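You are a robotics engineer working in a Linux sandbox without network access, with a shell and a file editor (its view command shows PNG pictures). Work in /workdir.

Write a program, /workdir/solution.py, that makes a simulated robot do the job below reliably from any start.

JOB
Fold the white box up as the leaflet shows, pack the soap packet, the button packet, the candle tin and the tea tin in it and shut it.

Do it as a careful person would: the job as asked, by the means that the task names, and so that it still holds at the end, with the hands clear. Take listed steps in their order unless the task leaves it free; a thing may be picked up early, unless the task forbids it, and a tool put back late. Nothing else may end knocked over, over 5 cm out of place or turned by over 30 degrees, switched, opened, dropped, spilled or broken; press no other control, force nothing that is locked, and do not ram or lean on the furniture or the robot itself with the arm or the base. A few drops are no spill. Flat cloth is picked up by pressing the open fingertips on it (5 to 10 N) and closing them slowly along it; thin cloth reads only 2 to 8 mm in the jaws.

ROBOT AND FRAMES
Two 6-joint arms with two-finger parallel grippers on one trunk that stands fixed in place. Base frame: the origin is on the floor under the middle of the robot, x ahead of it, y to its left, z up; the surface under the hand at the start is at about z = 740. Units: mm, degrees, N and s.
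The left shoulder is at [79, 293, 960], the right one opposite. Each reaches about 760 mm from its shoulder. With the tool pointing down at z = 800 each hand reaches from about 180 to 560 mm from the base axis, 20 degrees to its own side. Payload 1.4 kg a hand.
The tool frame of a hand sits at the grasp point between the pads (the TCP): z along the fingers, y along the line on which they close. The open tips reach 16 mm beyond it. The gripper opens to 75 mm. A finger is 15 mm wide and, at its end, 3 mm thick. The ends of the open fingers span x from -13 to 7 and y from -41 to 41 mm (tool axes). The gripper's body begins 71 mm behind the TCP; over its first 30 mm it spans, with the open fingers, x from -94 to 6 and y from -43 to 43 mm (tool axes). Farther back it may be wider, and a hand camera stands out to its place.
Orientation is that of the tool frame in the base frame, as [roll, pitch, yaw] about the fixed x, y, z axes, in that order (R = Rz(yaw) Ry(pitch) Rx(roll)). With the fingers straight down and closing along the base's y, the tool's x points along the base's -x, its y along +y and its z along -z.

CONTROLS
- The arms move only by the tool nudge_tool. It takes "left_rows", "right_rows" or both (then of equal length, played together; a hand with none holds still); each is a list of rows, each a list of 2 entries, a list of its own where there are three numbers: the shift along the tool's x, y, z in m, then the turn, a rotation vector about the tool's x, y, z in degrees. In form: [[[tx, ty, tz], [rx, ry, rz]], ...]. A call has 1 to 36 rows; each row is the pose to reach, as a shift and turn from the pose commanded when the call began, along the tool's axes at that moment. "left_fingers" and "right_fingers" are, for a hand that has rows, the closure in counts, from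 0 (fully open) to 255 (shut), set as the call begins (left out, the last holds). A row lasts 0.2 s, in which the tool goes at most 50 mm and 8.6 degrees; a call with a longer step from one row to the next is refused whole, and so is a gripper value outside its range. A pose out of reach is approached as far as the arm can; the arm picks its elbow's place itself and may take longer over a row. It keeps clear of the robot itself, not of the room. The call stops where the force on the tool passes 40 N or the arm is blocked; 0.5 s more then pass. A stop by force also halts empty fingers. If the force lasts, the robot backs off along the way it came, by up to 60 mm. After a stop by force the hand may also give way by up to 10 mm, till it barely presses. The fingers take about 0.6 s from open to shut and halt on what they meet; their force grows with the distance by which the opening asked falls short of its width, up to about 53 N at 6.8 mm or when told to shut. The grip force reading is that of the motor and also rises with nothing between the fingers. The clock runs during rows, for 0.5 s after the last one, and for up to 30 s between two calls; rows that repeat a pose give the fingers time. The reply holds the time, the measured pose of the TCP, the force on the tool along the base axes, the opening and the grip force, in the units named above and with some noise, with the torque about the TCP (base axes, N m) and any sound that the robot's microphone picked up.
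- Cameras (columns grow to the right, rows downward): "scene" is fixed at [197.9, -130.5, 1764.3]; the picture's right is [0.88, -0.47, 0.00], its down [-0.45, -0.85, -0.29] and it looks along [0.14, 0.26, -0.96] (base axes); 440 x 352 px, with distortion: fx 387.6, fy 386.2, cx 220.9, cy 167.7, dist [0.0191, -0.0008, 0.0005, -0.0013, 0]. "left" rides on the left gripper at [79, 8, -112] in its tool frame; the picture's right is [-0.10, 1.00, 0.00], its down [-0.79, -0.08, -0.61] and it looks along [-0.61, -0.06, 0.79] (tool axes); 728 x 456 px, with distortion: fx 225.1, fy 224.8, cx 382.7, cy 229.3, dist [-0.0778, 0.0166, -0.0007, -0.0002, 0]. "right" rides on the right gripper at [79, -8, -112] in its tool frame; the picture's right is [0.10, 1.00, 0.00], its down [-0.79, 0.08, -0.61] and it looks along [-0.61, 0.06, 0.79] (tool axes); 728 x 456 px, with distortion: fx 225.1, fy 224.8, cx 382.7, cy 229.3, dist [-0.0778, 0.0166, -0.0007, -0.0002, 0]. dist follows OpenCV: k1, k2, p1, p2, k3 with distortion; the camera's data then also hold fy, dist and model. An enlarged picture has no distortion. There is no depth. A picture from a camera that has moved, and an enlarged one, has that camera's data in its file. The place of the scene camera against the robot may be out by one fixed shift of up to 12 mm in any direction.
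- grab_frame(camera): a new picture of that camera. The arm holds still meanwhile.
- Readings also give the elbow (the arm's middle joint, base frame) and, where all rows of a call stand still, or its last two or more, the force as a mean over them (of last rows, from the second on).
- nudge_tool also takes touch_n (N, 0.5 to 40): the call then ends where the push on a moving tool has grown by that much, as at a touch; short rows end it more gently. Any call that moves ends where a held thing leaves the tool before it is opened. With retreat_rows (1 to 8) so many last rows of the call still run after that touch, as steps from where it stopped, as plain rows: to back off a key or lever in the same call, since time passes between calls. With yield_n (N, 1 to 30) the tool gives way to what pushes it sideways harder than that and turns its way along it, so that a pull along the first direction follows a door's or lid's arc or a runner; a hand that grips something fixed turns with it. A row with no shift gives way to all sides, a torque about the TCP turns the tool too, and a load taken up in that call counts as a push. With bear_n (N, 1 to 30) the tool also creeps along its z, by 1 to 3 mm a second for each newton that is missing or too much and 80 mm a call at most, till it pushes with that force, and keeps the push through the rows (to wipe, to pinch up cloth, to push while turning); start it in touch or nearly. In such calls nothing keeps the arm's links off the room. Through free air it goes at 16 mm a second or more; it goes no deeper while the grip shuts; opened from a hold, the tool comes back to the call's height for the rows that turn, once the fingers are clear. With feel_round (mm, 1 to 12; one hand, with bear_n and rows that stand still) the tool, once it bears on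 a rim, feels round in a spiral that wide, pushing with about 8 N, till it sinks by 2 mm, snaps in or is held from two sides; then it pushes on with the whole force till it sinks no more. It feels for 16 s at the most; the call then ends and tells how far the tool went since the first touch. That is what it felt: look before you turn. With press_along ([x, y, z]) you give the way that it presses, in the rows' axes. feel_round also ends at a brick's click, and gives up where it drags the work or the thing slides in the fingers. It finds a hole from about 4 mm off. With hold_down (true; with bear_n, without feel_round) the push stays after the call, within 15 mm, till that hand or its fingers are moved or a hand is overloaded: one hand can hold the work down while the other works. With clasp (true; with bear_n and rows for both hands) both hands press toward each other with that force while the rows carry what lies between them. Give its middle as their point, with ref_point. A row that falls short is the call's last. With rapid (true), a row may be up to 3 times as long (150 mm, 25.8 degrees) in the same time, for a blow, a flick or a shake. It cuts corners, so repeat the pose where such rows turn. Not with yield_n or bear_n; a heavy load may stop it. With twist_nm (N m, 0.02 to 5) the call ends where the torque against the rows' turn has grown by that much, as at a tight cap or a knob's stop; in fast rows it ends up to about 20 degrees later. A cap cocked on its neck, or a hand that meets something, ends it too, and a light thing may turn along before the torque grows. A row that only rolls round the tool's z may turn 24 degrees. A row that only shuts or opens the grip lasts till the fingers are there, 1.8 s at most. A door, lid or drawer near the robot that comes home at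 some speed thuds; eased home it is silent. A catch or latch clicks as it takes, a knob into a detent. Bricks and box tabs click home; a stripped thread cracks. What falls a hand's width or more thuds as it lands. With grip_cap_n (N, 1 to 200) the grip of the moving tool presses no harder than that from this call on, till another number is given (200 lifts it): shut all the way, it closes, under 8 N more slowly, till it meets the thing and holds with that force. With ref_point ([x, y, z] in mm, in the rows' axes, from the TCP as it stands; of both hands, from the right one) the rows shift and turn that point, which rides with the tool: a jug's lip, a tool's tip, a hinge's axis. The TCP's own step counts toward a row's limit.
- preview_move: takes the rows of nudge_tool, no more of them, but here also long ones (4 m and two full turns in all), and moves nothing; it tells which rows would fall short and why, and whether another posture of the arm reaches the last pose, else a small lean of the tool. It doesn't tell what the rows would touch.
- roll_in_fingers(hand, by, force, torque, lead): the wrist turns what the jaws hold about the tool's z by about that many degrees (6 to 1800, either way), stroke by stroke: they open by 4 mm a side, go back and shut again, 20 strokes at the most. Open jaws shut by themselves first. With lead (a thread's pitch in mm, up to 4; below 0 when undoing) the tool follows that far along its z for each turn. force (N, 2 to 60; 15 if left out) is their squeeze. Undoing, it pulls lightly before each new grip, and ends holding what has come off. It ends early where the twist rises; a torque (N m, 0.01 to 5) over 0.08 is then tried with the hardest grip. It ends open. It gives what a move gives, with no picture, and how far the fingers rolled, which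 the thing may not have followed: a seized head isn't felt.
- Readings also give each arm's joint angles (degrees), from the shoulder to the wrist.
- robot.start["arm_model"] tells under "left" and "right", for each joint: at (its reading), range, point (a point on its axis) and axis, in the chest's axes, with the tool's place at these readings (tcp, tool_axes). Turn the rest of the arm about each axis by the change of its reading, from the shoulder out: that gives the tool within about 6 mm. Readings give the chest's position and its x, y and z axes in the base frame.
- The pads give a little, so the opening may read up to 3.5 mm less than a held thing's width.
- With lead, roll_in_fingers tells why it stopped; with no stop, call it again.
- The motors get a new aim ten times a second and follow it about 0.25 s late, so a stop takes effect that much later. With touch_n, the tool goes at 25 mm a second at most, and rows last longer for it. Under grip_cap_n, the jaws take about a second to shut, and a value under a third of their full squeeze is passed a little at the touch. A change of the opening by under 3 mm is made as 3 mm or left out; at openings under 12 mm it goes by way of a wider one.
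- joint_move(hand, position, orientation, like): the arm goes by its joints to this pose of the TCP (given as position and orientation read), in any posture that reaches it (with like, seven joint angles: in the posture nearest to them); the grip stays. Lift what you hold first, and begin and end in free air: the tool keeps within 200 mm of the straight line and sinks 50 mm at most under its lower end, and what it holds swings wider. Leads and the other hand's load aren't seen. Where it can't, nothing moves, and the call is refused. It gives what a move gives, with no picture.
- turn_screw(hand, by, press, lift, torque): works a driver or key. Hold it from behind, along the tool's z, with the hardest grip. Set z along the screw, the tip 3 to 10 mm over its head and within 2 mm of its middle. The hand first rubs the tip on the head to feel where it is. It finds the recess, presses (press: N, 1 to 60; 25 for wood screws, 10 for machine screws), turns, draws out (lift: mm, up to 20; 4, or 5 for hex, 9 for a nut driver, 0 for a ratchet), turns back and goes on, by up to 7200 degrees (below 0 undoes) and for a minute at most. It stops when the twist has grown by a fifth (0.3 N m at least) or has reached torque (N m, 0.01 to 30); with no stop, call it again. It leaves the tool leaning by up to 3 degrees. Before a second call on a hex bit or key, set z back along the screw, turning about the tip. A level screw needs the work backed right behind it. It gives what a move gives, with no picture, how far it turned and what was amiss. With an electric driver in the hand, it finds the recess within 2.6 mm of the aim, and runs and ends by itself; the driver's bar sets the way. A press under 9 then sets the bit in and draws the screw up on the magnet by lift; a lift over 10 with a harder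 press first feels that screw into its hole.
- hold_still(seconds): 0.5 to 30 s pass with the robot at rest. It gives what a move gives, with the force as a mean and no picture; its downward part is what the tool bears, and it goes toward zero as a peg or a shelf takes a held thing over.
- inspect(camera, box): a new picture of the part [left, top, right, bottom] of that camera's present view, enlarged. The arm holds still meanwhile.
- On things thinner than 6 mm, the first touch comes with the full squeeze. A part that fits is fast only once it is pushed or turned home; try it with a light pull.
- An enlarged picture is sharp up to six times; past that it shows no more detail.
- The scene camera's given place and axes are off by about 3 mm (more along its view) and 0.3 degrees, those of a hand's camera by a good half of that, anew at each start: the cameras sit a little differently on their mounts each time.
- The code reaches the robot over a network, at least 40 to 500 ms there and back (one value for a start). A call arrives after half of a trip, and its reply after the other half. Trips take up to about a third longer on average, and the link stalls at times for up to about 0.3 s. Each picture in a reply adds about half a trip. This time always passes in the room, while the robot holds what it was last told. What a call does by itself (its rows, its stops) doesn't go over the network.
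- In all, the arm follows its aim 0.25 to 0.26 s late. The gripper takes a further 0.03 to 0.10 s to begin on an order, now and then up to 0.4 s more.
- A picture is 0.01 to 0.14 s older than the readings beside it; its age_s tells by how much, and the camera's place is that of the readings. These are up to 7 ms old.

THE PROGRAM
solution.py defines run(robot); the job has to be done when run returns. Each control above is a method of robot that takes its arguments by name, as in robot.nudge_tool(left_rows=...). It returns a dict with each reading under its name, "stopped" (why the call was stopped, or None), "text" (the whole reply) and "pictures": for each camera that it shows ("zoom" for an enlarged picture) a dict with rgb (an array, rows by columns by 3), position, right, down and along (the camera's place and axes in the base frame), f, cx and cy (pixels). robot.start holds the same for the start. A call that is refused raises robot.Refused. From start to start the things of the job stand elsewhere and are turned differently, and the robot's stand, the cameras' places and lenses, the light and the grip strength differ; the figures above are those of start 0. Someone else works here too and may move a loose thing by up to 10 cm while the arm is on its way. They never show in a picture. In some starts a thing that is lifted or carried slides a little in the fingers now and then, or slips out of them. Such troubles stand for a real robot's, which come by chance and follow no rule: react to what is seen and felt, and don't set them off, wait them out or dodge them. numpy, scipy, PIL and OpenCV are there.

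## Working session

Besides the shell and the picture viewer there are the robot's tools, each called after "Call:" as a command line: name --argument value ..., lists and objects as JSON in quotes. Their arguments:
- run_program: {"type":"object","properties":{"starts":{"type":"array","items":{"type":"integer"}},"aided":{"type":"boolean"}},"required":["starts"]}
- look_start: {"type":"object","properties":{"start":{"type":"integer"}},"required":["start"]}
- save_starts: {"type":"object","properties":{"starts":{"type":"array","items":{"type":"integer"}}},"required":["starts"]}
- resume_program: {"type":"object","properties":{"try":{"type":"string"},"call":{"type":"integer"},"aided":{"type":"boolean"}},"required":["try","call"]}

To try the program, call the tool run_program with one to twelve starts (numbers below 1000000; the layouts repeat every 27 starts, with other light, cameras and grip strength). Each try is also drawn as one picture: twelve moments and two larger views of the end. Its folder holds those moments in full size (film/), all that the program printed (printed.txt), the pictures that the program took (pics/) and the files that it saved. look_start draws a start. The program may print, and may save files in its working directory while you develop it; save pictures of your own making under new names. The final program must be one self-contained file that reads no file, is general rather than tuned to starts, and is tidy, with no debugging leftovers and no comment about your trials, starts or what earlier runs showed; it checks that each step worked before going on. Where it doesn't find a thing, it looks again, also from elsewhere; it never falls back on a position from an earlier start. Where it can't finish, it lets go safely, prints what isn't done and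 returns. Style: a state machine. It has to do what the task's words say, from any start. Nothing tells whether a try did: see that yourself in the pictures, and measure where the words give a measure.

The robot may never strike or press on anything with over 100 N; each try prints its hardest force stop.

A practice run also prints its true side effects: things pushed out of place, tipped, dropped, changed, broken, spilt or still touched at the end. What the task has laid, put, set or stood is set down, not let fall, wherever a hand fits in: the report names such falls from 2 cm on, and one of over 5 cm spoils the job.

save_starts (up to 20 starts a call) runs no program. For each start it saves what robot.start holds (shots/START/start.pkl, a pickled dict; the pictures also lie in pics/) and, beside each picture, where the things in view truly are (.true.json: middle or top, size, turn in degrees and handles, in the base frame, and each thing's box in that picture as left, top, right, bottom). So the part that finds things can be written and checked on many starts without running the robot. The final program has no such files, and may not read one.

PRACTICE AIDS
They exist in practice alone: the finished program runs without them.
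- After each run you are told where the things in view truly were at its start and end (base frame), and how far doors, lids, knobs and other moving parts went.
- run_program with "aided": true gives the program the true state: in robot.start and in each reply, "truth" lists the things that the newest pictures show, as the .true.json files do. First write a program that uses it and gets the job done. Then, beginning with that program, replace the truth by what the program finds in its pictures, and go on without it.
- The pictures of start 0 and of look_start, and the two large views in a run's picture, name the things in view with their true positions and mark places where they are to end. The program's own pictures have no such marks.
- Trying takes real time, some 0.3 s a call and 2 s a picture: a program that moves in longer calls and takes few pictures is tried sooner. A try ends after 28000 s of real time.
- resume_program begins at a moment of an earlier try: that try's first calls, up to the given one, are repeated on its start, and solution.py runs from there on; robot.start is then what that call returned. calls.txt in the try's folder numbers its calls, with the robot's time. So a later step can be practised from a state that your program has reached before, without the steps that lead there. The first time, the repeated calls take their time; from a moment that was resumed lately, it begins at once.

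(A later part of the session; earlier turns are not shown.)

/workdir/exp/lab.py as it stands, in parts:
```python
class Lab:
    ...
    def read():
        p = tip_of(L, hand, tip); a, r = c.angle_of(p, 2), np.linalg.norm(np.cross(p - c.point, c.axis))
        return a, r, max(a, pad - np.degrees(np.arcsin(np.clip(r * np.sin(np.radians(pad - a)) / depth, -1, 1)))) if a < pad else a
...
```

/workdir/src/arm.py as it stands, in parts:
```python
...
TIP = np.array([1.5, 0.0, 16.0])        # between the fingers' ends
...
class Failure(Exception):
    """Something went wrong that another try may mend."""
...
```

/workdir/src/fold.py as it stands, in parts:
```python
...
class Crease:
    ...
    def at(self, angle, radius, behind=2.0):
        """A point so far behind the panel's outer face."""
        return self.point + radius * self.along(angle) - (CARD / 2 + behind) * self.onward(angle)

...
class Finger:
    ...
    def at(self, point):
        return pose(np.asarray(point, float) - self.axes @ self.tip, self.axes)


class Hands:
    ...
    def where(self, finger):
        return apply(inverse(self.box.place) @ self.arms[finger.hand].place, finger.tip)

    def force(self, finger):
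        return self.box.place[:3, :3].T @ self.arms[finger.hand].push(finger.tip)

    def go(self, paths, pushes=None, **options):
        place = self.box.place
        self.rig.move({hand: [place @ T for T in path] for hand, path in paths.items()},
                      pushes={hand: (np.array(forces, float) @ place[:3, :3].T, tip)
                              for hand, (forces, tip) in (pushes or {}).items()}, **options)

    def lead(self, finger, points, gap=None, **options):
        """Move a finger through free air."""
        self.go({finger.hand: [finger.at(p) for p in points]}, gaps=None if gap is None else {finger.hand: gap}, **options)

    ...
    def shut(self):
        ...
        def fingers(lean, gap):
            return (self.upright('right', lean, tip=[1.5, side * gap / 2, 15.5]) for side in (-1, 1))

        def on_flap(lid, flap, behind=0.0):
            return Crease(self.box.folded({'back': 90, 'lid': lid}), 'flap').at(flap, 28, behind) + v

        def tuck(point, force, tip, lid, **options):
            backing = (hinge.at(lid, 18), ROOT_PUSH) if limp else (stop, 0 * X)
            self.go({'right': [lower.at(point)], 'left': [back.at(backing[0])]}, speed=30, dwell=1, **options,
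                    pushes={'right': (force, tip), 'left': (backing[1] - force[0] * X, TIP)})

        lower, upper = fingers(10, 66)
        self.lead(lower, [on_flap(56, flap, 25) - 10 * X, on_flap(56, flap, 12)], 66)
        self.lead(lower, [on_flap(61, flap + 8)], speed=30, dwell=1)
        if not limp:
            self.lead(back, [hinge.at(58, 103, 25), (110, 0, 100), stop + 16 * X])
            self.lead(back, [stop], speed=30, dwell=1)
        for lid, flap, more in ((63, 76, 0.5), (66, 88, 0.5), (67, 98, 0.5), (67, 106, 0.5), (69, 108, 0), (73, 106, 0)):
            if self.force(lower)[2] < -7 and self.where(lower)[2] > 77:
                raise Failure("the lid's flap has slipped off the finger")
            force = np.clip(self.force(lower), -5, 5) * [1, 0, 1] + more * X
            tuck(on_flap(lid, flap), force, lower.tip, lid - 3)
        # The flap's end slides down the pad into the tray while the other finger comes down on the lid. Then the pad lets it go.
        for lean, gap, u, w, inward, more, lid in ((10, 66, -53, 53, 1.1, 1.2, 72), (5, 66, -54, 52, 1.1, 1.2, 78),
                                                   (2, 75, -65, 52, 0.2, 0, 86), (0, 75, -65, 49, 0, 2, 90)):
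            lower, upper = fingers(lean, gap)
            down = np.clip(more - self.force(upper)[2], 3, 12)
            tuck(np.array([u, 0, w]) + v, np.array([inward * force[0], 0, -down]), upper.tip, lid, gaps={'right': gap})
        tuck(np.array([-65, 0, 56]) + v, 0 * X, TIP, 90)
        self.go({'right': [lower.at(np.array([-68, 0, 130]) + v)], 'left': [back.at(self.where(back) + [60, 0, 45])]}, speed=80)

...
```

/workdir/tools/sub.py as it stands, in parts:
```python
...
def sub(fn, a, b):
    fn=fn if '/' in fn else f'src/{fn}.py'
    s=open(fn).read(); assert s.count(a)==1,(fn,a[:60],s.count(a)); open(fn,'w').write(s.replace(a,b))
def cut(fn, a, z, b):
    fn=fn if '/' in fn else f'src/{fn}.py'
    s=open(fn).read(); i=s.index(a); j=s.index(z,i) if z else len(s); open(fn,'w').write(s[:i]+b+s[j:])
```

```bash
cd /workdir; cat src/arm.py src/find.py; cat tools/lg.sh tools/fn.sh
```

```text
# ---------------------------------------------------------------- the arms

TIP = np.array([1.5, 0.0, 16.0])        # between the fingers' ends
NEAREST = 190.0                         # the least x, as it is read, at which the fingers keep clear of the robot's body


class Failure(Exception):
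    """Something went wrong that another try may mend."""


class Exhausted(Failure):
    """Something was tried as often as makes sense."""


def first(options):
    """The first of the ways that are within reach."""
    for option in options:
        return option
    raise Failure('that is out of reach')


class Arm(Kinematics):
    """One arm: what it reads, what it was told, and where its hand truly is."""

    BACKLASH = np.array([0.11, 0.0, 0.0, 0.05, 0.05, 0.03])
    STIFFNESS = np.radians([72.0, 72.0, 72.0, 10.5, 10.5, 7.0])     # N m for a degree

    def __init__(self, start, hand):
        super().__init__(start, hand)
        self.hand = hand
        self.offsets = np.zeros(6)          # degrees between the motors' readings and the links
        self.base = np.eye(4)               # how the arm's base stands against its model
        self.slack = np.zeros(6)            # where each link lies in its backlash
        self.take(start)
        self.told, self.told_q, self.home = self.reading, self.q, self.q
        self.strain = np.zeros(6)           # degrees of the command that only serve to push

    def take(self, reply):
        angles = reply[self.hand + '_orientation']
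        self.reading = pose(reply[self.hand + '_position'], Rotation.from_euler('xyz', angles, degrees=True).as_matrix())
        self.q = self.solve(self.reading, np.array(reply[self.hand + '_joint angles'])[self.used])[0]
        self.joint_angles = list(reply[self.hand + '_joint angles'])
        self.gap = reply[self.hand + '_finger_gap']

    def sag(self, q):
        """Degrees that the joints give under the hand's weight."""
        T, points, axes = self.chain(q)
        lever = (apply(T, [-44, 0, -95]) - points) / 1000
        return np.einsum('ni,ni->n', axes, np.cross(lever, -10.0 * Z)) * [0, 0, 0.1, 0.45, 0.35, 0]

    def true_chain(self, q):
        """Like chain, for the motors' angles q, with all that is known of the arm's errors."""
        T, points, axes = self.chain(q + self.offsets + self.sag(q))
        return self.base @ T, apply(self.base, points), axes @ self.base[:3, :3].T

    @property
    def place(self):
        """Where the hand truly is."""
        return self.true_chain(self.q + self.slack)[0]

    @property
    def aim(self):
        """Where the hand would truly be if it had followed its command."""
        return self.true_chain(self.told_q - self.strain)[0]

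    def strain_for(self, q, force, tip):
        """How far the command must lie beyond q for a point of the tool to push with a force."""
        T, points, axes = self.true_chain(q)
        return np.einsum('ni,ni->n', axes, np.cross((apply(T, tip) - points) / 1000, force)) / self.STIFFNESS

    def push(self, tip=TIP):
        """The force with which a point of the tool pushes, from how far the joints lag behind their command."""
        slopes = np.array([self.strain_for(self.q, axis, tip) for axis in np.eye(3)]).T
        return np.linalg.lstsq(slopes, self.told_q - self.q, rcond=None)[0]

    def motors_for(self, goal, near):
        """The motors' angles that truly put the hand at goal, and the room left to the joints' ends."""
        links, room = self.solve(inverse(self.base) @ goal, near + self.offsets)
        q = links - self.offsets - self.sag(links)
        return q, min((q - self.low).min(), (self.high - q).min()) if room > -90 else room

    def clearance(self, q):
        """How far (mm) the open hand and the wrist stay off the robot's own body."""
        T, points, _ = self.chain(q)
        hand = [([79, 0, -112], 42), ([-94, 0, -70], 50), *(([-15, y, -45], 42) for y in (-36, 36)), *(([0, y, 5], 24) for y in (-36, 36))]
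        parts = [(apply(T, p), size) for p, size in hand] + [(points[4], 68), (points[3], 85)]
        return min(np.hypot(max(p[0] - 150, 0), max(p[2] - 840, 0)) - size for p, size in parts)

    def reaches(self, path):
        """Whether the hand gets to each of these poses with room to spare."""
        q = self.home
        for goal in path:
            q, room = self.motors_for(goal, q)
            if room < 7 or self.clearance(q) < 5 or self.motors_for(pose(0.025 * (goal[:3, 3] - self.points[1])) @ goal, q)[1] < 0:
                return False
        return True

    def played(self, rows):
        """The arm has been told these motor angles."""
        for q, self.strain in rows:
            self.slack = np.clip(self.slack - 0.3 * (q + self.strain - self.told_q), -self.BACKLASH, self.BACKLASH)
            self.told_q = q + self.strain
        self.told = self.chain(self.told_q)[0]


class Rig:
    """Both arms. Paths are true poses of the hands in the base frame."""

    def __init__(self, robot):
        self.robot = robot
        self.arms = {hand: Arm(robot.start, hand) for hand in HANDS}
        self.heard = ''

    def call(self, control, **arguments):
        try:
            reply = getattr(self.robot, control)(**arguments)
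        except self.robot.Refused as refusal:
            raise Failure(f'{control} was refused: {refusal}')
        self.heard += reply.get('heard') or ''
        if control not in ('preview_move', 'grab_frame'):
            for arm in self.arms.values():
                arm.take(reply)
        return reply

    def plan(self, paths, speed, spin, pushes):
        """Motor angles and strain for each row along the paths, which are played side by side, leg for leg."""
        legs = max(len(path) for path in paths.values())
        paths = {hand: [self.arms[hand].aim] + path + path[-1:] * (legs - len(path)) for hand, path in paths.items()}
        strains = {}
        for hand, path in paths.items():
            arm, (forces, tip) = self.arms[hand], pushes.get(hand, (np.zeros(3), TIP))
            q, strains[hand] = arm.told_q - arm.strain, [arm.strain]
            for goal, force in zip(path[1:], np.broadcast_to(forces, (legs, 3))):
                q = arm.motors_for(goal, q)[0] if force.any() else q
                strains[hand].append(arm.strain_for(q, force, tip))
        clock = [0.0]
        for leg in range(legs):
            time = 0.01
            for hand, path in paths.items():
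                d, more = difference(path[leg + 1], path[leg]), np.abs(strains[hand][leg + 1] - strains[hand][leg]).max()
                time = max(time, np.linalg.norm(d[:3]) / speed + more / 25.0, np.linalg.norm(d[3:]) / spin + more / 10.0)
            clock.append(clock[-1] + time / 0.2)
            if clock[-1] - clock[-2] > 0.7:
                clock[-1] = np.ceil(clock[-1])
        rows = {hand: [(self.arms[hand].told_q - self.arms[hand].strain, None)] for hand in paths}
        for t in np.minimum(np.arange(1, np.ceil(clock[-1]) + 1), clock[-1]):
            leg = min(np.searchsorted(clock, t) - 1, legs - 1)
            part = (t - clock[leg]) / (clock[leg + 1] - clock[leg])
            for hand, path in paths.items():
                goal = blend(path[leg], path[leg + 1], part)
                q, room = self.arms[hand].motors_for(goal, rows[hand][-1][0])
                if room < 1.5:
                    raise Failure(f'the {hand} hand cannot reach {goal[:3, 3].round()}')
                rows[hand].append((q, (1 - part) * strains[hand][leg] + part * strains[hand][leg + 1]))
        return {hand: qs[1:] for hand, qs in rows.items()}

    def move(self, paths, speed=150.0, spin=38.0, gaps=None, dwell=0, pushes=None, **options):
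        """Move the hands through their poses, at so many mm and degrees a second.

        gaps: the openings (mm) to set at the beginning. dwell: rows to stand still at the end.
        pushes: for a hand, the force to push with (or one for each pose) and the point of the tool that pushes.
        """
        paths = {hand: path if isinstance(path, list) else [path] for hand, path in paths.items()}
        for hand, gap in (gaps or {}).items():
            paths.setdefault(hand, [self.arms[hand].aim])
            options[hand + '_fingers'] = int(round(np.clip(255 * (1 - gap / 75), 0, 255)))
        rows = {hand: qs + qs[-1:] * dwell for hand, qs in self.plan(paths, speed, spin, pushes or {}).items()}
        for begin in range(0, len(next(iter(rows.values()))), 36):
            part = {}
            for hand, qs in rows.items():
                arm = self.arms[hand]
                steps = [inverse(arm.told) @ arm.chain(q + strain)[0] for q, strain in qs[begin:begin + 36]]
                part[hand + '_rows'] = [[(T[:3, 3] / 1000).tolist(), turn_of(T).tolist()] for T in steps]
            preview = self.call('preview_move', **part)['text']
            if 'fall short' in preview:
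                raise Failure(preview)
            stopped = self.call('nudge_tool', **part, **options)['stopped']
            if stopped:
                for arm in self.arms.values():
                    arm.played([(arm.q, np.zeros(6))])
                raise Failure(stopped)
            for hand, qs in rows.items():
                self.arms[hand].played(qs[begin:begin + 36])

    def grip(self, hand, gap, force=200.0):
        """Set the fingers of a hand that stands free, and give the opening that they come to."""
        self.move({}, gaps={hand: gap}, dwell=3 if force > 15 else 7, grip_cap_n=force)
        return self.jaws(hand) if gap == 0 else self.arms[hand].gap

    def jaws(self, hand):
        """Wait till the fingers of a hand have come to rest, and give their opening."""
        arm = self.arms[hand]
        for _ in range(6):
            before = arm.gap
            self.wait(0.5)
            if abs(arm.gap - before) < 0.7:
                break
        return arm.gap

    def wait(self, seconds):
        self.call('hold_still', seconds=float(seconds))

    def picture(self, hand):
        return self.call('grab_frame', camera=hand)['pictures'][hand]

    def settle(self):
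        """After a stop the commanded poses are only roughly known: command, in free air, those that are read."""
        for hand, arm in self.arms.items():
            T, q = arm.reading, arm.q
            angles = Rotation.from_matrix(T[:3, :3]).as_euler('xyz', degrees=True)
            self.call('joint_move', hand=hand, position=T[:3, 3].tolist(), orientation=angles.tolist(), like=arm.joint_angles)
            arm.played([(q, np.zeros(6))])


# ---------------------------------------------------------------- finding things

CELL = 5.0
MAP_X, MAP_Y = np.arange(90.0, 800.0, CELL), np.arange(-620.0, 621.0, CELL)
MAP = np.stack(np.broadcast_arrays(MAP_X[:, None], MAP_Y, TABLE), -1)
MIDDLE = (np.abs(MAP[..., 0] - 420) < 150) & (np.abs(MAP[..., 1]) < 450)


def cell_of(p):
    return tuple(np.clip(np.round((np.asarray(p)[:2] - MAP[0, 0, :2]) / CELL).astype(int), 0, np.array(MAP.shape[:2]) - 1))


def paint(cells, points):
    """Mark the cells within the hull of some points."""
    corners = np.round((np.asarray(points)[:, :2] - MAP[0, 0, :2]) / CELL)[:, ::-1].astype(np.int32)
    return cv2.fillConvexPoly(cells, cv2.convexHull(corners), 1)


def footprint(box, cells=None):
    """The cells under the box."""
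    cells = np.zeros(MAP.shape[:2], np.uint8) if cells is None else cells
    for name, frame in box.frames().items():
        paint(cells, apply(frame, np.c_[OUTLINES[name], np.zeros(len(OUTLINES[name]))]))
    return cells


def distance_to(cells):
    """For each cell, how far (mm) the nearest marked one is."""
    return CELL * cv2.distanceTransform((cells == 0).astype(np.uint8), cv2.DIST_L2, 5)


def from_above(view, image):
    """An image laid out on the map; NaN where the view does not show the cell."""
    return view.sample(view.masked(cv2.GaussianBlur(image, (0, 0), 1.5)), view.project(MAP))


def table_tint(view):
    return np.nanmedian(from_above(view, view.tint)[MIDDLE], axis=0)


def find_blank(views):
    """The flat blank as each of the views shows it, even if its camera is not quite where it is thought to be."""
    cards = []
    for view in views:
        warm = from_above(view, view.warm)
        cards.append(np.nan_to_num(np.clip((warm - np.nanmedian(warm[MIDDLE])) / 0.1, 0, 1) - 0.5).astype(np.float32))
    headings, origin = np.arange(0, 360, 3), (70, 124)
    scores, cells = np.zeros((len(views), len(headings))), {}
    for k, heading in enumerate(headings):
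        inside = footprint(Box(pose(MAP[origin], turn(heading * Z))))
        around = (distance_to(inside) < 28) & (inside == 0)
        shape = (inside / inside.sum() - around / around.sum()).astype(np.float32)[origin[0] - 68:origin[0] + 69,
                                                                                   origin[1] - 68:origin[1] + 69]
        for i, card in enumerate(cards):
            match = cv2.filter2D(card, -1, shape, borderType=cv2.BORDER_CONSTANT)
            scores[i, k], cells[i, k] = match.max(), np.unravel_index(match.argmax(), match.shape)
    near = np.abs(wrap(headings - headings[scores.sum(0).argmax()])) < 10
    return [Box(pose(MAP[cells[i, k]], turn(headings[k] * Z))) for i, k in enumerate((scores * near).argmax(1))]


class Table:
    """The table's front edge, the foot of what stands behind the box, and the cells where other things lie."""

    def __init__(self, views, tints, blank, things):
        loose = footprint(blank)
        for thing in things:
            paint(loose, thing.corners())
        apart = distance_to(loose) > 22
        off, steps, weight = np.zeros(MAP.shape[:2] + (2,)), np.zeros(MAP.shape[:2]), np.full(MAP.shape[:2], 1e-9)
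        for view in views:
            tint, light = from_above(view, view.tint) - tints[view.hand], from_above(view, view.light)
            step = np.abs(np.roll(light, 2, 0) - np.roll(light, -2, 0))
            steepness = (view.eye[2] - TABLE) / np.linalg.norm(MAP - view.eye, axis=-1)
            sure = np.isfinite(step) * np.clip(steepness - 0.3, 0, 1) ** 3
            off += sure[..., None] * np.nan_to_num(tint)
            steps += sure * np.nan_to_num(np.minimum(step / 0.12, 1))
            weight += sure
        off, self.seen = cv2.GaussianBlur(off / weight[..., None], (0, 0), 0.8), weight > 1e-4
        middle = self.seen & apart & (np.abs(MAP_Y) < 380)
        edge = (steps / weight * middle).sum(1) / np.maximum(middle.sum(1), 50)
        white = (middle & (off[..., 0] - off[..., 1] > 0.07) & (np.linalg.norm(off, axis=-1) < 0.3)).sum(1) > 10
        self.back = min(MAP_X[white & (MAP_X > 540)], default=MAP_X[-1])
        self.front = max(MAP_X[(edge > 0.6) & (MAP_X < self.back - 465)], default=MAP_X[0]) - 8
        self.taken = self.seen & apart & (np.linalg.norm(off, axis=-1) > 0.15) & (MAP[..., 0] > self.front)


class Thing:
    """One of the things to pack, and where it was last seen."""

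    def __init__(self, name, hue, size, is_round):
        self.name, self.hue, self.size, self.is_round = name, hue, np.array(size, float), is_round
        self.place, self.yaw, self.packed = None, 0.0, False

    @property
    def frame(self):
        return pose(self.place, turn(self.yaw * Z))

    def corners(self, frame=None):
        ring = [turn(a * Z)[:2, 0] for a in range(0, 360, 15)] if self.is_round else CUBE[::2, :2]
        shape = np.array([[*(p * self.size[:2] / 2), z] for p in ring for z in (0, self.size[2])])
        return apply(self.frame if frame is None else frame, shape)

    def colour(self, view, tint):
        """The pixels of the thing's colour, and those of any strong colour."""
        off = view.tint - tint
        strong = (np.hypot(off[..., 0], off[..., 1]) > 0.2) & (view.light > np.median(view.light) - 1.7) & (view.hidden == 0)
        own = strong & (np.abs(wrap(np.degrees(np.arctan2(off[..., 1], off[..., 0])) - self.hue)) < 15)
        return cv2.morphologyEx(own.astype(np.uint8), cv2.MORPH_OPEN, np.ones((2, 2), np.uint8)), strong

    def shows_within(self, view, tint, points):
        """How many pixels within the hull of some points have the thing's colour."""
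        pixels, hull = view.project(points), np.zeros(view.hidden.shape, np.uint8)
        if np.isfinite(pixels).all():
            cv2.fillConvexPoly(hull, cv2.convexHull(np.round(pixels).astype(np.int32)), 1)
        return int((hull & self.colour(view, tint)[0]).sum())

    def patches(self, view, tint):
        """The pixels of each patch of the thing's colour that is in full view."""
        own, strong = self.colour(view, tint)
        _, labels, stats, _ = cv2.connectedComponentsWithStats(cv2.dilate(own, np.ones((9, 9), np.uint8)))
        border = cv2.dilate(np.pad(view.hidden[1:-1, 1:-1], 1, constant_values=1), np.ones((3, 3), np.uint8)) > 0
        for k in np.argsort(-stats[1:, cv2.CC_STAT_AREA])[:4] + 1:
            patch = (labels == k) & strong
            if patch.sum() > 50 and (patch & border).sum() < 4:
                yield np.argwhere(patch)[:, ::-1]

    def seek(self, view, tint):
        """Fit the thing's outline to the view: (distance from the camera, place, yaw), or None if it is not there."""
        ways = np.array([turn(a * Z)[:2, 0] for a in range(0, 360, 12)]).T

        def misfits(state):
            corners = view.project(self.corners(pose([*state[:2], TABLE], turn(state[2] * Z))))
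            return np.nan_to_num((corners @ ways).max(0) - reach, nan=50)

        best = None
        for pixels in self.patches(view, tint):
            reach = np.sort(pixels @ ways, axis=0)[-2] + 1.2
            guess = view.on_level(pixels.mean(0), TABLE + 0.6 * self.size[2])
            distance = np.linalg.norm(guess - view.eye)
            if distance > 650 or (guess - view.eye) @ view.place[:3, 2] < 0:
                continue
            for yaw in (0,) if self.is_round else (0, 60, 120):
                fit = least_squares(misfits, [*guess[:2], yaw], max_nfev=25)
                misfit = max(fit.fun.std(), 0.7 * abs(fit.fun.mean())) / (0.2 + 620 / distance)
                if misfit < 1 and (best is None or misfit < best[0]):
                    best = misfit, distance, np.array([*fit.x[:2], TABLE]), fit.x[2]
        return best and best[1:]


def things_to_pack():
    return [Thing('soap packet', 62, (62, 40, 19), False), Thing('button packet', 182, (56, 38, 18), False),
            Thing('candle tin', -9, (46, 46, 20), True), Thing('tea tin', 222, (44, 44, 20), True)]
#!/bin/bash
# lg.sh RUN [from] : step log;  fine moves with tools/fn.sh RUN from to
grep -v '^\[[0-9]*\] [A-Z]* t ' /workdir/runs/$1*/log.txt | awk -F'[][]' -v a=${2:-0} '$2>=a' | cut -c1-${W:-160}
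#!/bin/bash
awk -F'[][]' -v a=$2 -v b=$3 '$2>=a && $2<=b' /workdir/runs/$1*/fine.txt | sed 's/  */ /g; s/\[ /[/g; s/ \]/]/g' | cut -c1-${W:-170}
```

```bash
cd /workdir; tools/lg.sh 069_start65 1040 | head -40; tools/fn.sh 069_start65 1055 1110
```

```text
[1051]   put   (325,-63,89) 
[1055]     look 0.76 (324,-64,89) err(-1,-1,0) RW=97/92
[1059]     look 0.77 (324,-64,89) err(-1,-1,0) RW=97/92
[1075]     bring_lid_over   (325,-63,89) back=90 lid=54
[1107]   shut   (325,-63,89) back=86 flap=89 lid=78
[1111]     look 0.76 (324,-64,90) err(-1,-1,1) back=87/86 lid=77/78 flap=60/89 RBE=85/89
[1122]   press_lid   (325,-63,89) inner=87 rim=92
[1126]     look 0.70 (324,-63,90) err(-1,-0,1) back=87/86 lid=77/78 flap=51/89 RBE=84/89 RW=97/91
[1137]   press_lid   (325,-63,89) LW=90 RW=91
[1141]     look 0.67 (324,-63,89) err(-1,-0,0) back=86/86 lid=78/78 flap=93/89 RBE=84/89 RW=97/91
[1152]   press_lid   (325,-63,89) 
[1156]     look 0.70 (324,-63,90) err(-1,-0,1) inner=90/86 back=86/86 lid=78/78 flap=92/89 RBE=84/89 RW=97/90
[1167]   press_lid   (325,-62,89) 
[1171]     look 0.67 (324,-63,89) err(-1,-1,0) inner=90/86 back=87/86 lid=78/78 flap=51/89 RBE=84/89 RW=97/90
[1171] FAILURE could not press the lid down in 4 tries
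[1061] go (325, -63, 89) | l [298.5 1. 184.7] F [2.4 0.5 2.6] g0 
[1063] go (325, -63, 89) | r [-64.3 0.2 63.1] F [1.7 -0.3 -1.2] g0 
[1065] go (325, -63, 89) | r [-64.8 0.3 50.9] F [1.5 -0.2 -2.1] g0 
[1067] go (325, -63, 89) | r [-66.5 0.4 48.3] F [0.8 -0. -11.8] g0 
[1069] go (325, -63, 89) | l [214.7 -0.4 51.8] F [-2.2 -0.3 -0.9] g0 
[1071] go (325, -63, 89) lid=5 | l [77.4 0.7 151.] F [-2.4 -0.4 -0.6] g0 
[1073] go (325, -63, 89) lid=54 back=90 | l [-14.6 2.5 107.2] F [-2.5 -0.4 -2.1] g0 
[1075] go (325, -63, 89) | r [-114.6 0.8 149.] F [-0. -0.5 -0.] g0 
[1077] go (325, -63, 89) | r [-37.9 -36. 129.5] F [-0. -0.2 -0.6] g66 
[1079] go (325, -63, 89) lid=56 flap=67 | r [-34.5 -39.5 106.7] F [0.3 -0. -2.2] g66 
[1081] go (325, -63, 89) RBE=90 | l [89.6 -38.9 37.1] F [-0.3 0.1 -0.4] g0 
[1083] go (325, -63, 89) | l [74.2 -39.3 37.9] F [-1.4 -0.2 -0.8] g0 
[1085] go (325, -63, 89) flap=76 lid=60 | l [73.1 -39.2 38.] F [-1. -0.1 -0.6] g0 | r [-66.7 -40. 87.4] F [0.7 0. -2.5] g66 
[1087] go (325, -62, 90) flap=83 lid=64 | l [73.4 -39.8 36.9] F [-1.5 -0. -0.5] g0 | r [-63.6 -39.9 75.7] F [1.3 -0. -2.3] g66 
[1089] go (325, -62, 90) flap=91 | l [72.8 -39.3 37.6] F [-2.2 -0.2 -0.4] g0 | r [-59.4 -40. 72.7] F [1.9 0.1 -2.5] g66 
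[1091] go (325, -62, 90) flap=97 | l [72.2 -40. 37.4] F [-2.2 -0. -0.2] g0 | r [-56.5 -39.5 70.1] F [2.3 0.2 -2.] g66 
[1093] go (325, -62, 90) lid=66 | l [72.2 -40. 37.4] F [-2.1 -0. -0.2] g0 | r [-56.5 -39.5 67.2] F [2.5 -0. -2.2] g66 
[1095] go (325, -62, 90) flap=98 lid=67 | l [72.3 -40. 37.3] F [-2.3 -0. -0.2] g0 | r [-56. -39.4 64.4] F [3.1 -0.3 -5.4] g66 
[1097] go (325, -62, 90) flap=95 lid=73 | l [72.6 -39.7 36.7] F [-2.7 -0.2 -0.1] g0 | r [7.5 -38.9 69.] F [4.2 0.1 -8.] g66 
[1099] go (325, -62, 90) back=87 flap=92 lid=76 | l [74.1 -39.7 36.5] F [-3.6 -0.3 -0.4] g0 | r [9. -39.6 67.5] F [4.1 -0.3 -13.5] g66 
[1101] go (325, -63, 89) back=86 flap=89 lid=78 | l [74.2 -39.6 35.5] F [-1.4 -0. -0.4] g0 | r [12.3 -40.2 65.5] F [0.9 -0.3 -16.2] g75 
[1103] go (325, -63, 89) | l [74. -39.6 35.1] F [-1.1 -0. -0.2] g0 | r [12. -40.4 65.2] F [1. -0.3 -18.2] g75 
[1105] go (325, -63, 89) | l [74. -39.5 35.1] F [-1. -0. -0.2] g0 | r [-25. -41.1 65.3] F [-0.9 -0.3 -4.] g75 
[1107] go (325, -63, 89) | l [132.3 -36.8 75.8] F [1.9 -0.2 1.4] g0 | r [-30.6 -37.5 126.6] F [-0.5 -0.4 1.2] g75 
```

```bash
cd /workdir; for r in 069_start42 069_start49; do echo == $r; grep -n "STATE\|shut" runs/$r/log.txt | tail -5; done; cat src/devrig.py src/devrun.py; cat src/model.py | head -90
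```

```text
== 069_start42
140:[1105]   shut   (319,-59,90) back=87 flap=87 lid=93 RBE=89
== 069_start49
155:[1211]   shut   (325,-69,88) back=87 flap=88 lid=92 RBE=89


# ---------------------------------------------------------------- development helpers
import pickle, base64
np.set_printoptions(precision=1, suppress=True, linewidth=200)
SHORT = {'wall top': 'rim', 'inner wall': 'inner', 'front wall': 'front', 'back wall': 'back', 'lid flap': 'flap',
         'left lid wing': 'left wing', 'right lid wing': 'right wing'}
def true_angles(truth):
    return {SHORT.get(t['name'][10:], t['name'][10:]): t['now'] for t in truth if 'now' in t and t['name'].startswith('white box')}
def true_place(truth):
    b = [t for t in truth if t['name'] == 'white box']
    return b[0] if b else None
def abbr(n): return ''.join(w[0] for w in n.split()).upper() if ' ' in n else n
class Counting:
    def __init__(s, robot, n=0):
        s.robot, s.n, s.start, s.Refused, s.truth, s.last = robot, n, robot.start, robot.Refused, robot.start.get('truth'), None
    def __getattr__(s, name):
        def call(**kw):
            s.n += 1
            r = getattr(s.robot, name)(**kw)
            if name != 'preview_move': s.truth = r.get('truth'); s.last = r
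            return r
        return call

import io
class _P(pickle.Pickler):
    def persistent_id(self, o):
        return o.__name__ if isinstance(o, type) and globals().get(o.__name__) is o and o.__module__ in ('<run_path>', '__main__', 'builtins') and o.__name__[0].isupper() else None
class _U(pickle.Unpickler):
    def persistent_load(self, name): return globals()[name]
def dump(o, fn):
    with open(fn, 'wb') as f: _P(f, 2).dump(o)
def load(data): return _U(io.BytesIO(data)).load()
def _getstate(s):
    d = {k: v for k, v in s.__dict__.items() if k not in ('card', 'light', 'tint', 'warm', 'smoothed', 'rgb', 'hidden')}
    return d | {'png': cv2.imencode('.png', s.rgb)[1], 'hid': cv2.imencode('.png', s.hidden)[1]}
def _setstate(s, d):
    rgb = cv2.imdecode(d.pop('png'), 1); hid = cv2.imdecode(d.pop('hid'), 0)
    View.__init__(s, dict(rgb=rgb, right=X, down=Y, along=Z, position=X, f=1, cx=0, cy=0)); s.__dict__.update(d); s.hidden = hid
View.__getstate__, View.__setstate__ = _getstate, _setstate
Rig.__getstate__ = lambda s: s.__dict__ | {'robot': None}

import time as _time, traceback, functools
DEV = dict(robot=None, job=None, said={}, depth=0)
def log(*a):
    with open('log.txt', 'a') as f: print(f"[{DEV['robot'].n}]", *a, file=f)
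def truth_line():
    t = DEV['robot'].truth or []; b = true_place(t); out = ''
    if b: out += f"({b['centre'][0]:.0f},{b['centre'][1]:.0f},{b['yaw']+90:.0f}{',z%d t%d' % (b['centre'][2], b['tilt']) if b['tilt'] or b['centre'][2] > 742 else ''}) "
    old = DEV['said']; new = {k: v for k, v in true_angles(t).items() if abs(v - old.get(k, 0)) > 1.4}; old |= new
    return out + ' '.join(f'{abbr(k)}={v:.0f}' for k, v in sorted(new.items()))
def traced(cls, name, args=True):
    f = getattr(cls, name)
    @functools.wraps(f)
    def g(s, *a, **k):
        label = name + ' ' + ' '.join(getattr(x, 'name', x) for x in a if isinstance(x, (str, Thing)))
        DEV['depth'] += 1
        try: r = f(s, *a, **k)
        except Failure as e: log('  ' * DEV['depth'] + label, 'FAILED', str(e)[:150], truth_line()); raise
        finally: DEV['depth'] -= 1
        log('  ' * (DEV['depth'] + 1) + label, '' if r is None else np.round(r, 1), truth_line()); return r
    setattr(cls, name, g)
for _n in 'drag shift pry swing fold fold_front_ear fold_back_ear slip_under raise_front roll_inner_wall press_rim raise_lid bring_lid_over shut press_lid'.split(): traced(Hands, _n)
for _n in ('pick', 'put'): traced(Porter, _n)
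traced(Scene, 'locate')
_move = Rig.move
def move(s, paths, *a, **k):
    try: _move(s, paths, *a, **k)
    finally:
        job = DEV['job']
        if job.box is not None and DEV['depth']:
            I = inverse(job.box.place); b = true_place(DEV['robot'].truth or []); t = true_angles(DEV['robot'].truth or [])
            old = DEV.setdefault('fine', {}); new = {n: v for n, v in t.items() if abs(v - old.get(n, 0)) > 0.9}; old |= new
            tips = {h: (k.get('pushes') or {}).get(h, (0, TIP))[1] for h in set(paths) | set(k.get('gaps') or {})}
            with open('fine.txt', 'a') as f:
                print(f"[{DEV['robot'].n}]", sys._getframe(1).f_code.co_name[:4], b and (round(b['centre'][0]), round(b['centre'][1]), round(b['yaw'] + 90)), *(f'{abbr(n)}={v:.0f}' for n, v in new.items()),
                      *(f"| {h[0]} {apply(I @ s.arms[h].place, tip)} F {I[:3, :3] @ s.arms[h].push(np.array(tip))} g{s.arms[h].gap:.0f}" for h, tip in tips.items()), (DEV['robot'].last or {}).get('heard') or '',
                      *(f'!{h[0]}{n:.0f}' for h in HANDS for n in [np.linalg.norm((DEV['robot'].last or {}).get(h + '_wrist_force', 0))] if n > 28), file=f)
import sys
Rig.move = move
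_follow = Tracker.follow
def follow(s, views, choices, far=False):
    R = DEV['robot']; dump((s, views, choices, far, DEV['truths']), f'look_{R.n}_{int(far)}.pkl')
    share = _follow(s, views, choices, far); t = {}; b = None
    for T in DEV['truths']: t |= true_angles(T or []); b = true_place(T or []) or b
    p = s.box.place; out = f'look{"F" * far} {share:.2f} ({p[0, 3]:.0f},{p[1, 3]:.0f},{turn_of(p)[2]:.0f}) '
    if b: out += f"err({p[0, 3] - b['centre'][0]:.0f},{p[1, 3] - b['centre'][1]:.0f},{wrap(turn_of(p)[2] - b['yaw'] - 90):.0f}) "
    names = {n for c in choices for a in c for n in a}
    log('    ' + out + ' '.join(f"{abbr(n)}={v:.0f}" + (f'/{t[n]:.0f}' if n in t else '') for n, v in s.box.angles.items()
                                if (n in names and len(names) < 5) or n in names and ' ' not in n or abs(v - t.get(n, v)) > 3.5))
    return share
Tracker.follow = follow
_picture = Rig.picture
def picture(s, hand):
    r = _picture(s, hand); DEV['truths'] = DEV.get('truths', [])[-1:] + [DEV['robot'].truth]; return r
Rig.picture = picture
_Table = Table.__init__
def table(s, *a):
    dump(a, 'table.pkl'); _Table(s, *a); job = DEV['job']; b = true_place(DEV['robot'].truth or []); p = job.box.place
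    log('table', s.front, s.back, 'box', p[:2, 3], turn_of(p)[2].round(1), b and (b['centre'][:2], b['yaw'] + 90), [t.place is not None and t.place[:2].round().tolist() for t in job.scene.things],
        [(a.offsets, a.base[:3, 3]) for a in job.rig.arms.values()])
Table.__init__ = table
class Halt(Exception): pass
def staged(name):
    f = getattr(Job, name)
    def g(s):
        views, s.scene.views = s.scene.views, s.scene.views if name == 'survey' else []
        dump((DEV['robot'].n, s), f"mark_{DEV['robot'].n}.pkl"); s.scene.views = views
        log(name.upper(), 't', round((DEV['robot'].last or {}).get('time_s', 0)))
        if name == UNTIL or sum(s.troubles.values()) > DEV['troubles'] + TROUBLES: raise Halt
        try: return f(s)
        except Failure as e: log('FAILURE', str(e)[:200]); raise
    setattr(Job, name, g)
for _n in Job.STEPS: staged(_n)
def run(robot):
    robot = DEV['robot'] = Counting(robot)
    if BLOB: robot.n, job = load(base64.b64decode(BLOB)); job.rig.robot = robot
    else: job = Job(robot)
    DEV['job'], DEV['troubles'] = job, sum(job.troubles.values())
    try: job.run()
    except Halt: print('halted at', job.state)
    except Exception: print(traceback.format_exc()[-900:])
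_notice = Scene.notice
def notice(s, views):
    if len(views) == 1: dump((views, s.things, s.tracker.tints, DEV['robot'].truth), f"seek_{DEV['robot'].n}.pkl")
    return _notice(s, views)
Scene.notice = notice


# ---------------------------------------------------------------- the box
# Box frame: origin under the middle of the floor, u toward the lid, v to the left, w up.

CARD = 2.8


def _both(half):
    return half + [(u, -v) for u, v in reversed(half)]


def _panels():
    """name: (parent, point on the crease, its axis, outline on the flat blank)."""
    panels = {
        'floor': (None, (0, 0), Z, _both([(69, 96.5), (-69.2, 96.5)])),
        'front': ('floor', (-69.2, 0), Y, _both([(-69.2, 97), (-75, 98.4), (-116.2, 98.4)])),
        'rim': ('front', (-116.2, 0), Y, _both([(-116.2, 94.4), (-123, 94)])),
        'inner': ('rim', (-123, 0), Y, _both([(-123, 94), (-168.7, 91), (-168.7, 69.5), (-171.6, 67.5),
                                              (-171.6, 37.5), (-168.7, 35.5)])),
        'back': ('floor', (69, 0), -Y, _both([(116.2, 97), (69, 97)])),
        'lid': ('back', (116.2, 0), -Y, _both([(244.3, 93.3), (116.2, 93.3)])),
        'flap': ('lid', (244.3, 0), -Y, _both([(284.1, 75.9), (244.3, 87.6)])),
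    }
    for hand in HANDS:
        s = SIDE[hand]
        for name, parent, point, axis, outline in (
                ('side', 'floor', (0, 96.5), s * X, [(66.2, 96.5), (66.2, 143.8), (-66.2, 143.8), (-66.2, 96.5)]),
                ('front ear', hand + ' side', (-65.7, 120), Y,
                 [(-66.2, 100), (-66.2, 142.1), (-105.9, 142.1), (-126.1, 132.1), (-126.1, 100)]),
                ('back ear', hand + ' side', (65.7, 120), -Y,
                 [(120.9, 100), (120.9, 132.1), (100.9, 142.1), (66.2, 142.1), (66.2, 100)]),
                ('wing', 'lid', (180, 92.2), s * X,
                 [(238.7, 93.3), (223.5, 131.4), (166.2, 131.4), (150.9, 124), (138.5, 116), (130.1, 108.4),
                  (124.7, 100.3), (123.1, 93.3)])):
            panels[hand + ' ' + name] = (parent, (point[0], s * point[1]), axis, [(u, s * v) for u, v in outline])
    return panels


PANELS = _panels()
CREASES = [name for name in PANELS if name != 'floor']
SLOTS = [[(-64.8, s * 35), (-60.3, s * 35), (-60.3, s * 71.7), (-64.8, s * 71.7)] for s in (1, -1)]


def lineage(name):
    """A panel and those that join it to the floor."""
    return [] if name == 'floor' else [name] + lineage(PANELS[name][0])


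def _counterclockwise(outline):
    outline = np.array(outline, np.float32)
    return outline if cv2.contourArea(outline, True) > 0 else outline[::-1]


def _inside(outline, points):
    """Which of the points (n x 2) lie in the polygon."""
    a, b = outline[:, None], np.roll(outline, -1, 0)[:, None]
    x, y = points[:, 0], points[:, 1]
    crosses = (a[..., 1] > y) != (b[..., 1] > y)
    at = a[..., 0] + (y - a[..., 1]) * (b[..., 0] - a[..., 0]) / (b[..., 1] - a[..., 1] + 1e-9)
    return (crosses & (x < at)).sum(0) % 2 == 1


OUTLINES = {name: _counterclockwise(panel[3]).astype(float) for name, panel in PANELS.items()}


def _edge_samples(spacing=4.0):
    """Points along the panels' edges: panel, place, outward normal, and the crease that the edge is (or '')."""
    rows = []
    loops = list(OUTLINES.items()) + [('floor', _counterclockwise(slot)[::-1].astype(float)) for slot in SLOTS]
    for name, outline in loops:
        for a, b in zip(outline, np.roll(outline, -1, 0)):
            length = np.linalg.norm(b - a)
            if length < 4.0:
                continue
            out = np.array([b[1] - a[1], a[0] - b[0]]) / length
            n = max(1, int(length / spacing))
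            for t in (np.arange(n) + 0.5) / n:
                p = a + t * (b - a)
                joined = [other for other, o in OUTLINES.items() if other != name and _inside(o, (p + 0.6 * out)[None])[0]]
                crease = '' if not joined else joined[0] if PANELS[joined[0]][0] == name else name
                rows.append((name, p, out, crease))
    return [np.array(column) for column in zip(*rows)]


EDGE_PANEL, EDGE_POINT, EDGE_OUT, EDGE_CREASE = _edge_samples()
EDGE_INDEX = np.array([list(PANELS).index(name) for name in EDGE_PANEL])


class Box:
```

```bash
cd /workdir; for r in 069_start42 069_start49 069_start43 068_start63; do echo == $r; n=$(grep "   shut  " runs/$r/log.txt | head -1 | sed 's/\].*//; s/\[//'); tools/fn.sh $r $((n-24)) $((n-4)) | sed 's/| l [^|]*|/|/; s/ go ([^)]*)//'; done
```

```text
== 069_start42
[1081] | l [74. -37.7 37.2] F [-0.6 -0. -0.4] g0 
[1083] flap=74 lid=61 | r [-67.2 -41.4 87.6] F [1.2 0.1 -2.6] g66 
[1085] flap=82 back=89 lid=65 | r [-64.4 -41.4 76.] F [1.8 0.2 -2.6] g66 
[1087] flap=90 lid=66 | r [-60.6 -41.2 71.2] F [2.5 0.2 -2.3] g66 
[1089] flap=99 | r [-54.8 -41. 70.9] F [3. 0.2 -2.1] g66 
[1091] flap=102 | r [-54. -41. 68.9] F [3.1 0.1 -3.2] g66 
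[1093] flap=103 lid=71 | r [-54.2 -40.9 59.9] F [3.1 0.1 -4.] g66 
[1095] back=88 flap=102 lid=74 | r [10.1 -40.1 68.3] F [4.4 0.2 -5.9] g66 
[1097] lid=89 flap=90 | r [8.3 -40.1 52.6] F [3. 0.4 -5.1] g66 
[1099] back=87 lid=91 flap=89 | r [11.7 -40.3 50.9] F [-0.7 0.1 -3.3] g75 
[1101] lid=93 flap=87 | r [10.7 -41. 48.5] F [-0.7 0.3 -4.8] g75 
== 069_start49
[1187] | l [76. -39.4 37.9] F [-2.9 -0.4 -1.4] g0 
[1189] flap=72 lid=61 | r [-66.3 -40.3 86.8] F [0.8 0.1 -2.1] g66 
[1191] flap=81 lid=64 | r [-63.8 -40.3 76.3] F [1.4 -0. -2.3] g66 
[1193] flap=89 lid=66 | r [-60.5 -40.3 70.6] F [2. 0.1 -1.7] g66 
[1195] flap=98 | r [-55.1 -40.4 69.9] F [2.4 0.2 -1.] g66 
[1197] | r [-55. -40.3 67.7] F [2.5 -0. -1.5] g66 
[1199] flap=100 lid=69 | r [-54.4 -40.1 62.1] F [2.7 -0.2 -3.5] g66 
[1201] back=89 flap=96 lid=75 | r [9.1 -39.9 67.4] F [3.6 0.2 -5.2] g66 
[1203] back=88 lid=88 flap=91 | r [9.7 -40.3 53.2] F [2.3 0.3 -4.5] g66 
[1205] RBE=89 back=87 lid=90 flap=89 | r [14.6 -39.9 51.8] F [-0.9 -0.1 -2.8] g75 
[1207] lid=92 flap=88 | r [13.8 -39.6 49.4] F [-1.1 -0. -4.3] g75 
== 069_start43
[1125] | l [74.4 -39.5 38.3] F [-1.4 -0.1 -0.9] g0 
[1127] flap=76 lid=60 | r [-66.2 -41. 87.1] F [0.6 0.3 -2.] g66 
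[1129] flap=82 lid=64 | r [-63.9 -41.1 76.1] F [1.2 0.2 -2.] g66 
[1131] flap=91 | r [-59.6 -41. 71.8] F [1.8 0.3 -1.8] g66 
[1133] flap=99 | r [-54.7 -41. 70.9] F [2.4 0.2 -1.7] g66 
[1135] lid=65 | r [-54.6 -41.1 68.9] F [2.6 0.1 -2.8] g66 
[1137] flap=101 lid=68 | r [-54.5 -40.8 61.9] F [2.8 0.1 -4.4] g66 
[1139] back=89 flap=97 lid=77 | r [8.9 -39.8 64.1] F [3.4 0.4 -4.5] g66 
[1141] lid=86 flap=93 | r [9.5 -40. 53.8] F [2.5 0.4 -4.] g66 
[1143] RBE=89 back=87 lid=89 flap=90 | r [14.6 -39.4 52.4] F [-1. -0.2 -2.7] g75 
[1145] lid=92 flap=88 | r [13.1 -40. 48.6] F [-0.9 0.1 -4.] g75 
== 068_start63
[1065] | l [75.4 -38.6 37.2] F [-0.8 0.2 -1.1] g0 
[1067] flap=75 lid=61 | r [-67.2 -40.5 86.8] F [0.6 0.2 -2.3] g66 
[1069] flap=82 lid=64 | r [-64.4 -40.4 77.3] F [1.4 0.1 -2.7] g66 
[1071] flap=92 | r [-59.7 -40.5 72.] F [1.9 0.3 -2.6] g66 
[1073] flap=98 lid=65 | r [-56.1 -40.6 70.1] F [2.3 0.4 -1.9] g66 
[1075] lid=66 | r [-56.1 -40.5 67.3] F [2.4 0.3 -2.] g66 
[1077] flap=100 lid=68 | r [-56. -40.1 63.4] F [2.8 0.1 -4.4] g66 
[1079] back=90 flap=96 lid=78 | r [7.9 -39.7 63.8] F [3.2 0.3 -4.9] g66 
[1081] back=89 lid=87 flap=92 | r [8.6 -40. 54.] F [2.2 0.5 -4.6] g66 
[1083] RBE=89 back=87 lid=90 flap=89 | r [14.4 -40.3 52.6] F [-1.1 0.2 -2.9] g75 
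[1085] lid=93 flap=87 | r [12.9 -40.8 49.5] F [-1. 0.1 -4.6] g74 
```

```bash
cd /workdir; cat > /tmp/e1.py <<'EOF'
exec(open('tools/sub.py').read())
cut('fold', "        lower, upper = fingers(10, 66)\n", "        tuck(np.array([-65, 0, 56]) + v, 0 * X, TIP, 90)", '''        def press(lean, gap, u, w, inward, more, lid):
            lower, upper = fingers(lean, gap)
            down = np.clip(more - self.force(upper)[2], 3, 12)
            tuck(lower, np.array([u, 0, w]) + v, (inward, 0, -down), upper.tip, lid, gaps={'right': gap})
            return self.where(upper)[2]

        pad = next(fingers(10, 66))
        self.lead(pad, [on_flap(56, flap, 25) - 10 * X, on_flap(56, flap, 12)], 66)
        self.lead(pad, [on_flap(61, flap + 8)], speed=30, dwell=1)
        if not limp:
            self.lead(back, [hinge.at(58, 103, 25), (110, 0, 100), stop + 16 * X])
            self.lead(back, [stop], speed=30, dwell=1)
        for lid, flap in ((63, 76), (66, 88), (67, 98), (67, 108)):
            if self.force(pad)[2] < -7 and self.where(pad)[2] > 77:
                raise Failure("the lid's flap has slipped off the finger")
            tuck(pad, on_flap(lid, flap), np.clip(self.force(pad), -5, 5) * [1, 0, 1] + 0.5 * X, pad.tip, lid - 3)
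        # The flap's end slides down the pad into the tray while the other finger comes down on the lid. Then the pad lets it go.
        for u in (-50.5, -47, -44):
            for w, lid in ((67, 66), (58, 70)):
                inward = np.clip(self.force(pad)[0], 1.5, 4)
                tuck(pad, np.array([u, 0, w]) + v, (inward, 0, -2.3), pad.tip, lid)
            press(10, 66, u, 53, 1.1 * inward, 1.2, 72)
            if press(5, 66, u - 3, 52, 1.1 * inward, 1.2, 78) < 60:
                break
        else:
            raise Failure("the lid's flap is caught on the front wall")
        press(2, 75, -65, 52, 0.6, 0, 86)
        press(0, 75, -65, 49, 0, 2, 90)
        pad = next(fingers(0, 75))
''')
sub('fold', "        tuck(np.array([-65, 0, 56]) + v, 0 * X, TIP, 90)", "        tuck(pad, np.array([-65, 0, 56]) + v, 0 * X, TIP, 90)")
sub('fold', "self.go({'right': [lower.at(np.array([-68, 0, 130]) + v)]", "self.go({'right': [pad.at(np.array([-68, 0, 130]) + v)]")
sub('fold', "def tuck(point, force, tip, lid, **options):", "def tuck(pad, point, force, tip, lid, **options):")
sub('fold', "self.go({'right': [lower.at(point)], 'left'", "self.go({'right': [pad.at(point)], 'left'")
EOF
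cat tools/sub.py; python3 /tmp/e1.py; sed -n '/def shut/,/def press_lid/p' src/fold.py | tail -22; ls runs/069_start65/mark_* | tail -8
```

```text
import os; os.chdir('/workdir')
def sub(fn, a, b):
    fn=fn if '/' in fn else f'src/{fn}.py'
    s=open(fn).read(); assert s.count(a)==1,(fn,a[:60],s.count(a)); open(fn,'w').write(s.replace(a,b))
def cut(fn, a, z, b):
    fn=fn if '/' in fn else f'src/{fn}.py'
    s=open(fn).read(); i=s.index(a); j=s.index(z,i) if z else len(s); open(fn,'w').write(s[:i]+b+s[j:])
            self.lead(back, [stop], speed=30, dwell=1)
        for lid, flap in ((63, 76), (66, 88), (67, 98), (67, 108)):
            if self.force(pad)[2] < -7 and self.where(pad)[2] > 77:
                raise Failure("the lid's flap has slipped off the finger")
            tuck(pad, on_flap(lid, flap), np.clip(self.force(pad), -5, 5) * [1, 0, 1] + 0.5 * X, pad.tip, lid - 3)
        # The flap's end slides down the pad into the tray while the other finger comes down on the lid. Then the pad lets it go.
        for u in (-50.5, -47, -44):
            for w, lid in ((67, 66), (58, 70)):
                inward = np.clip(self.force(pad)[0], 1.5, 4)
                tuck(pad, np.array([u, 0, w]) + v, (inward, 0, -2.3), pad.tip, lid)
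            press(10, 66, u, 53, 1.1 * inward, 1.2, 72)
            if press(5, 66, u - 3, 52, 1.1 * inward, 1.2, 78) < 60:
                break
        else:
            raise Failure("the lid's flap is caught on the front wall")
        press(2, 75, -65, 52, 0.6, 0, 86)
        press(0, 75, -65, 49, 0, 2, 90)
        pad = next(fingers(0, 75))
        tuck(pad, np.array([-65, 0, 56]) + v, 0 * X, TIP, 90)
        self.go({'right': [pad.at(np.array([-68, 0, 130]) + v)], 'left': [back.at(self.where(back) + [60, 0, 45])]}, speed=80)

    def press_lid(self):
runs/069_start65/mark_799.pkl
runs/069_start65/mark_851.pkl
runs/069_start65/mark_855.pkl
runs/069_start65/mark_905.pkl
runs/069_start65/mark_913.pkl
runs/069_start65/mark_947.pkl
runs/069_start65/mark_96.pkl
runs/069_start65/mark_981.pkl
```

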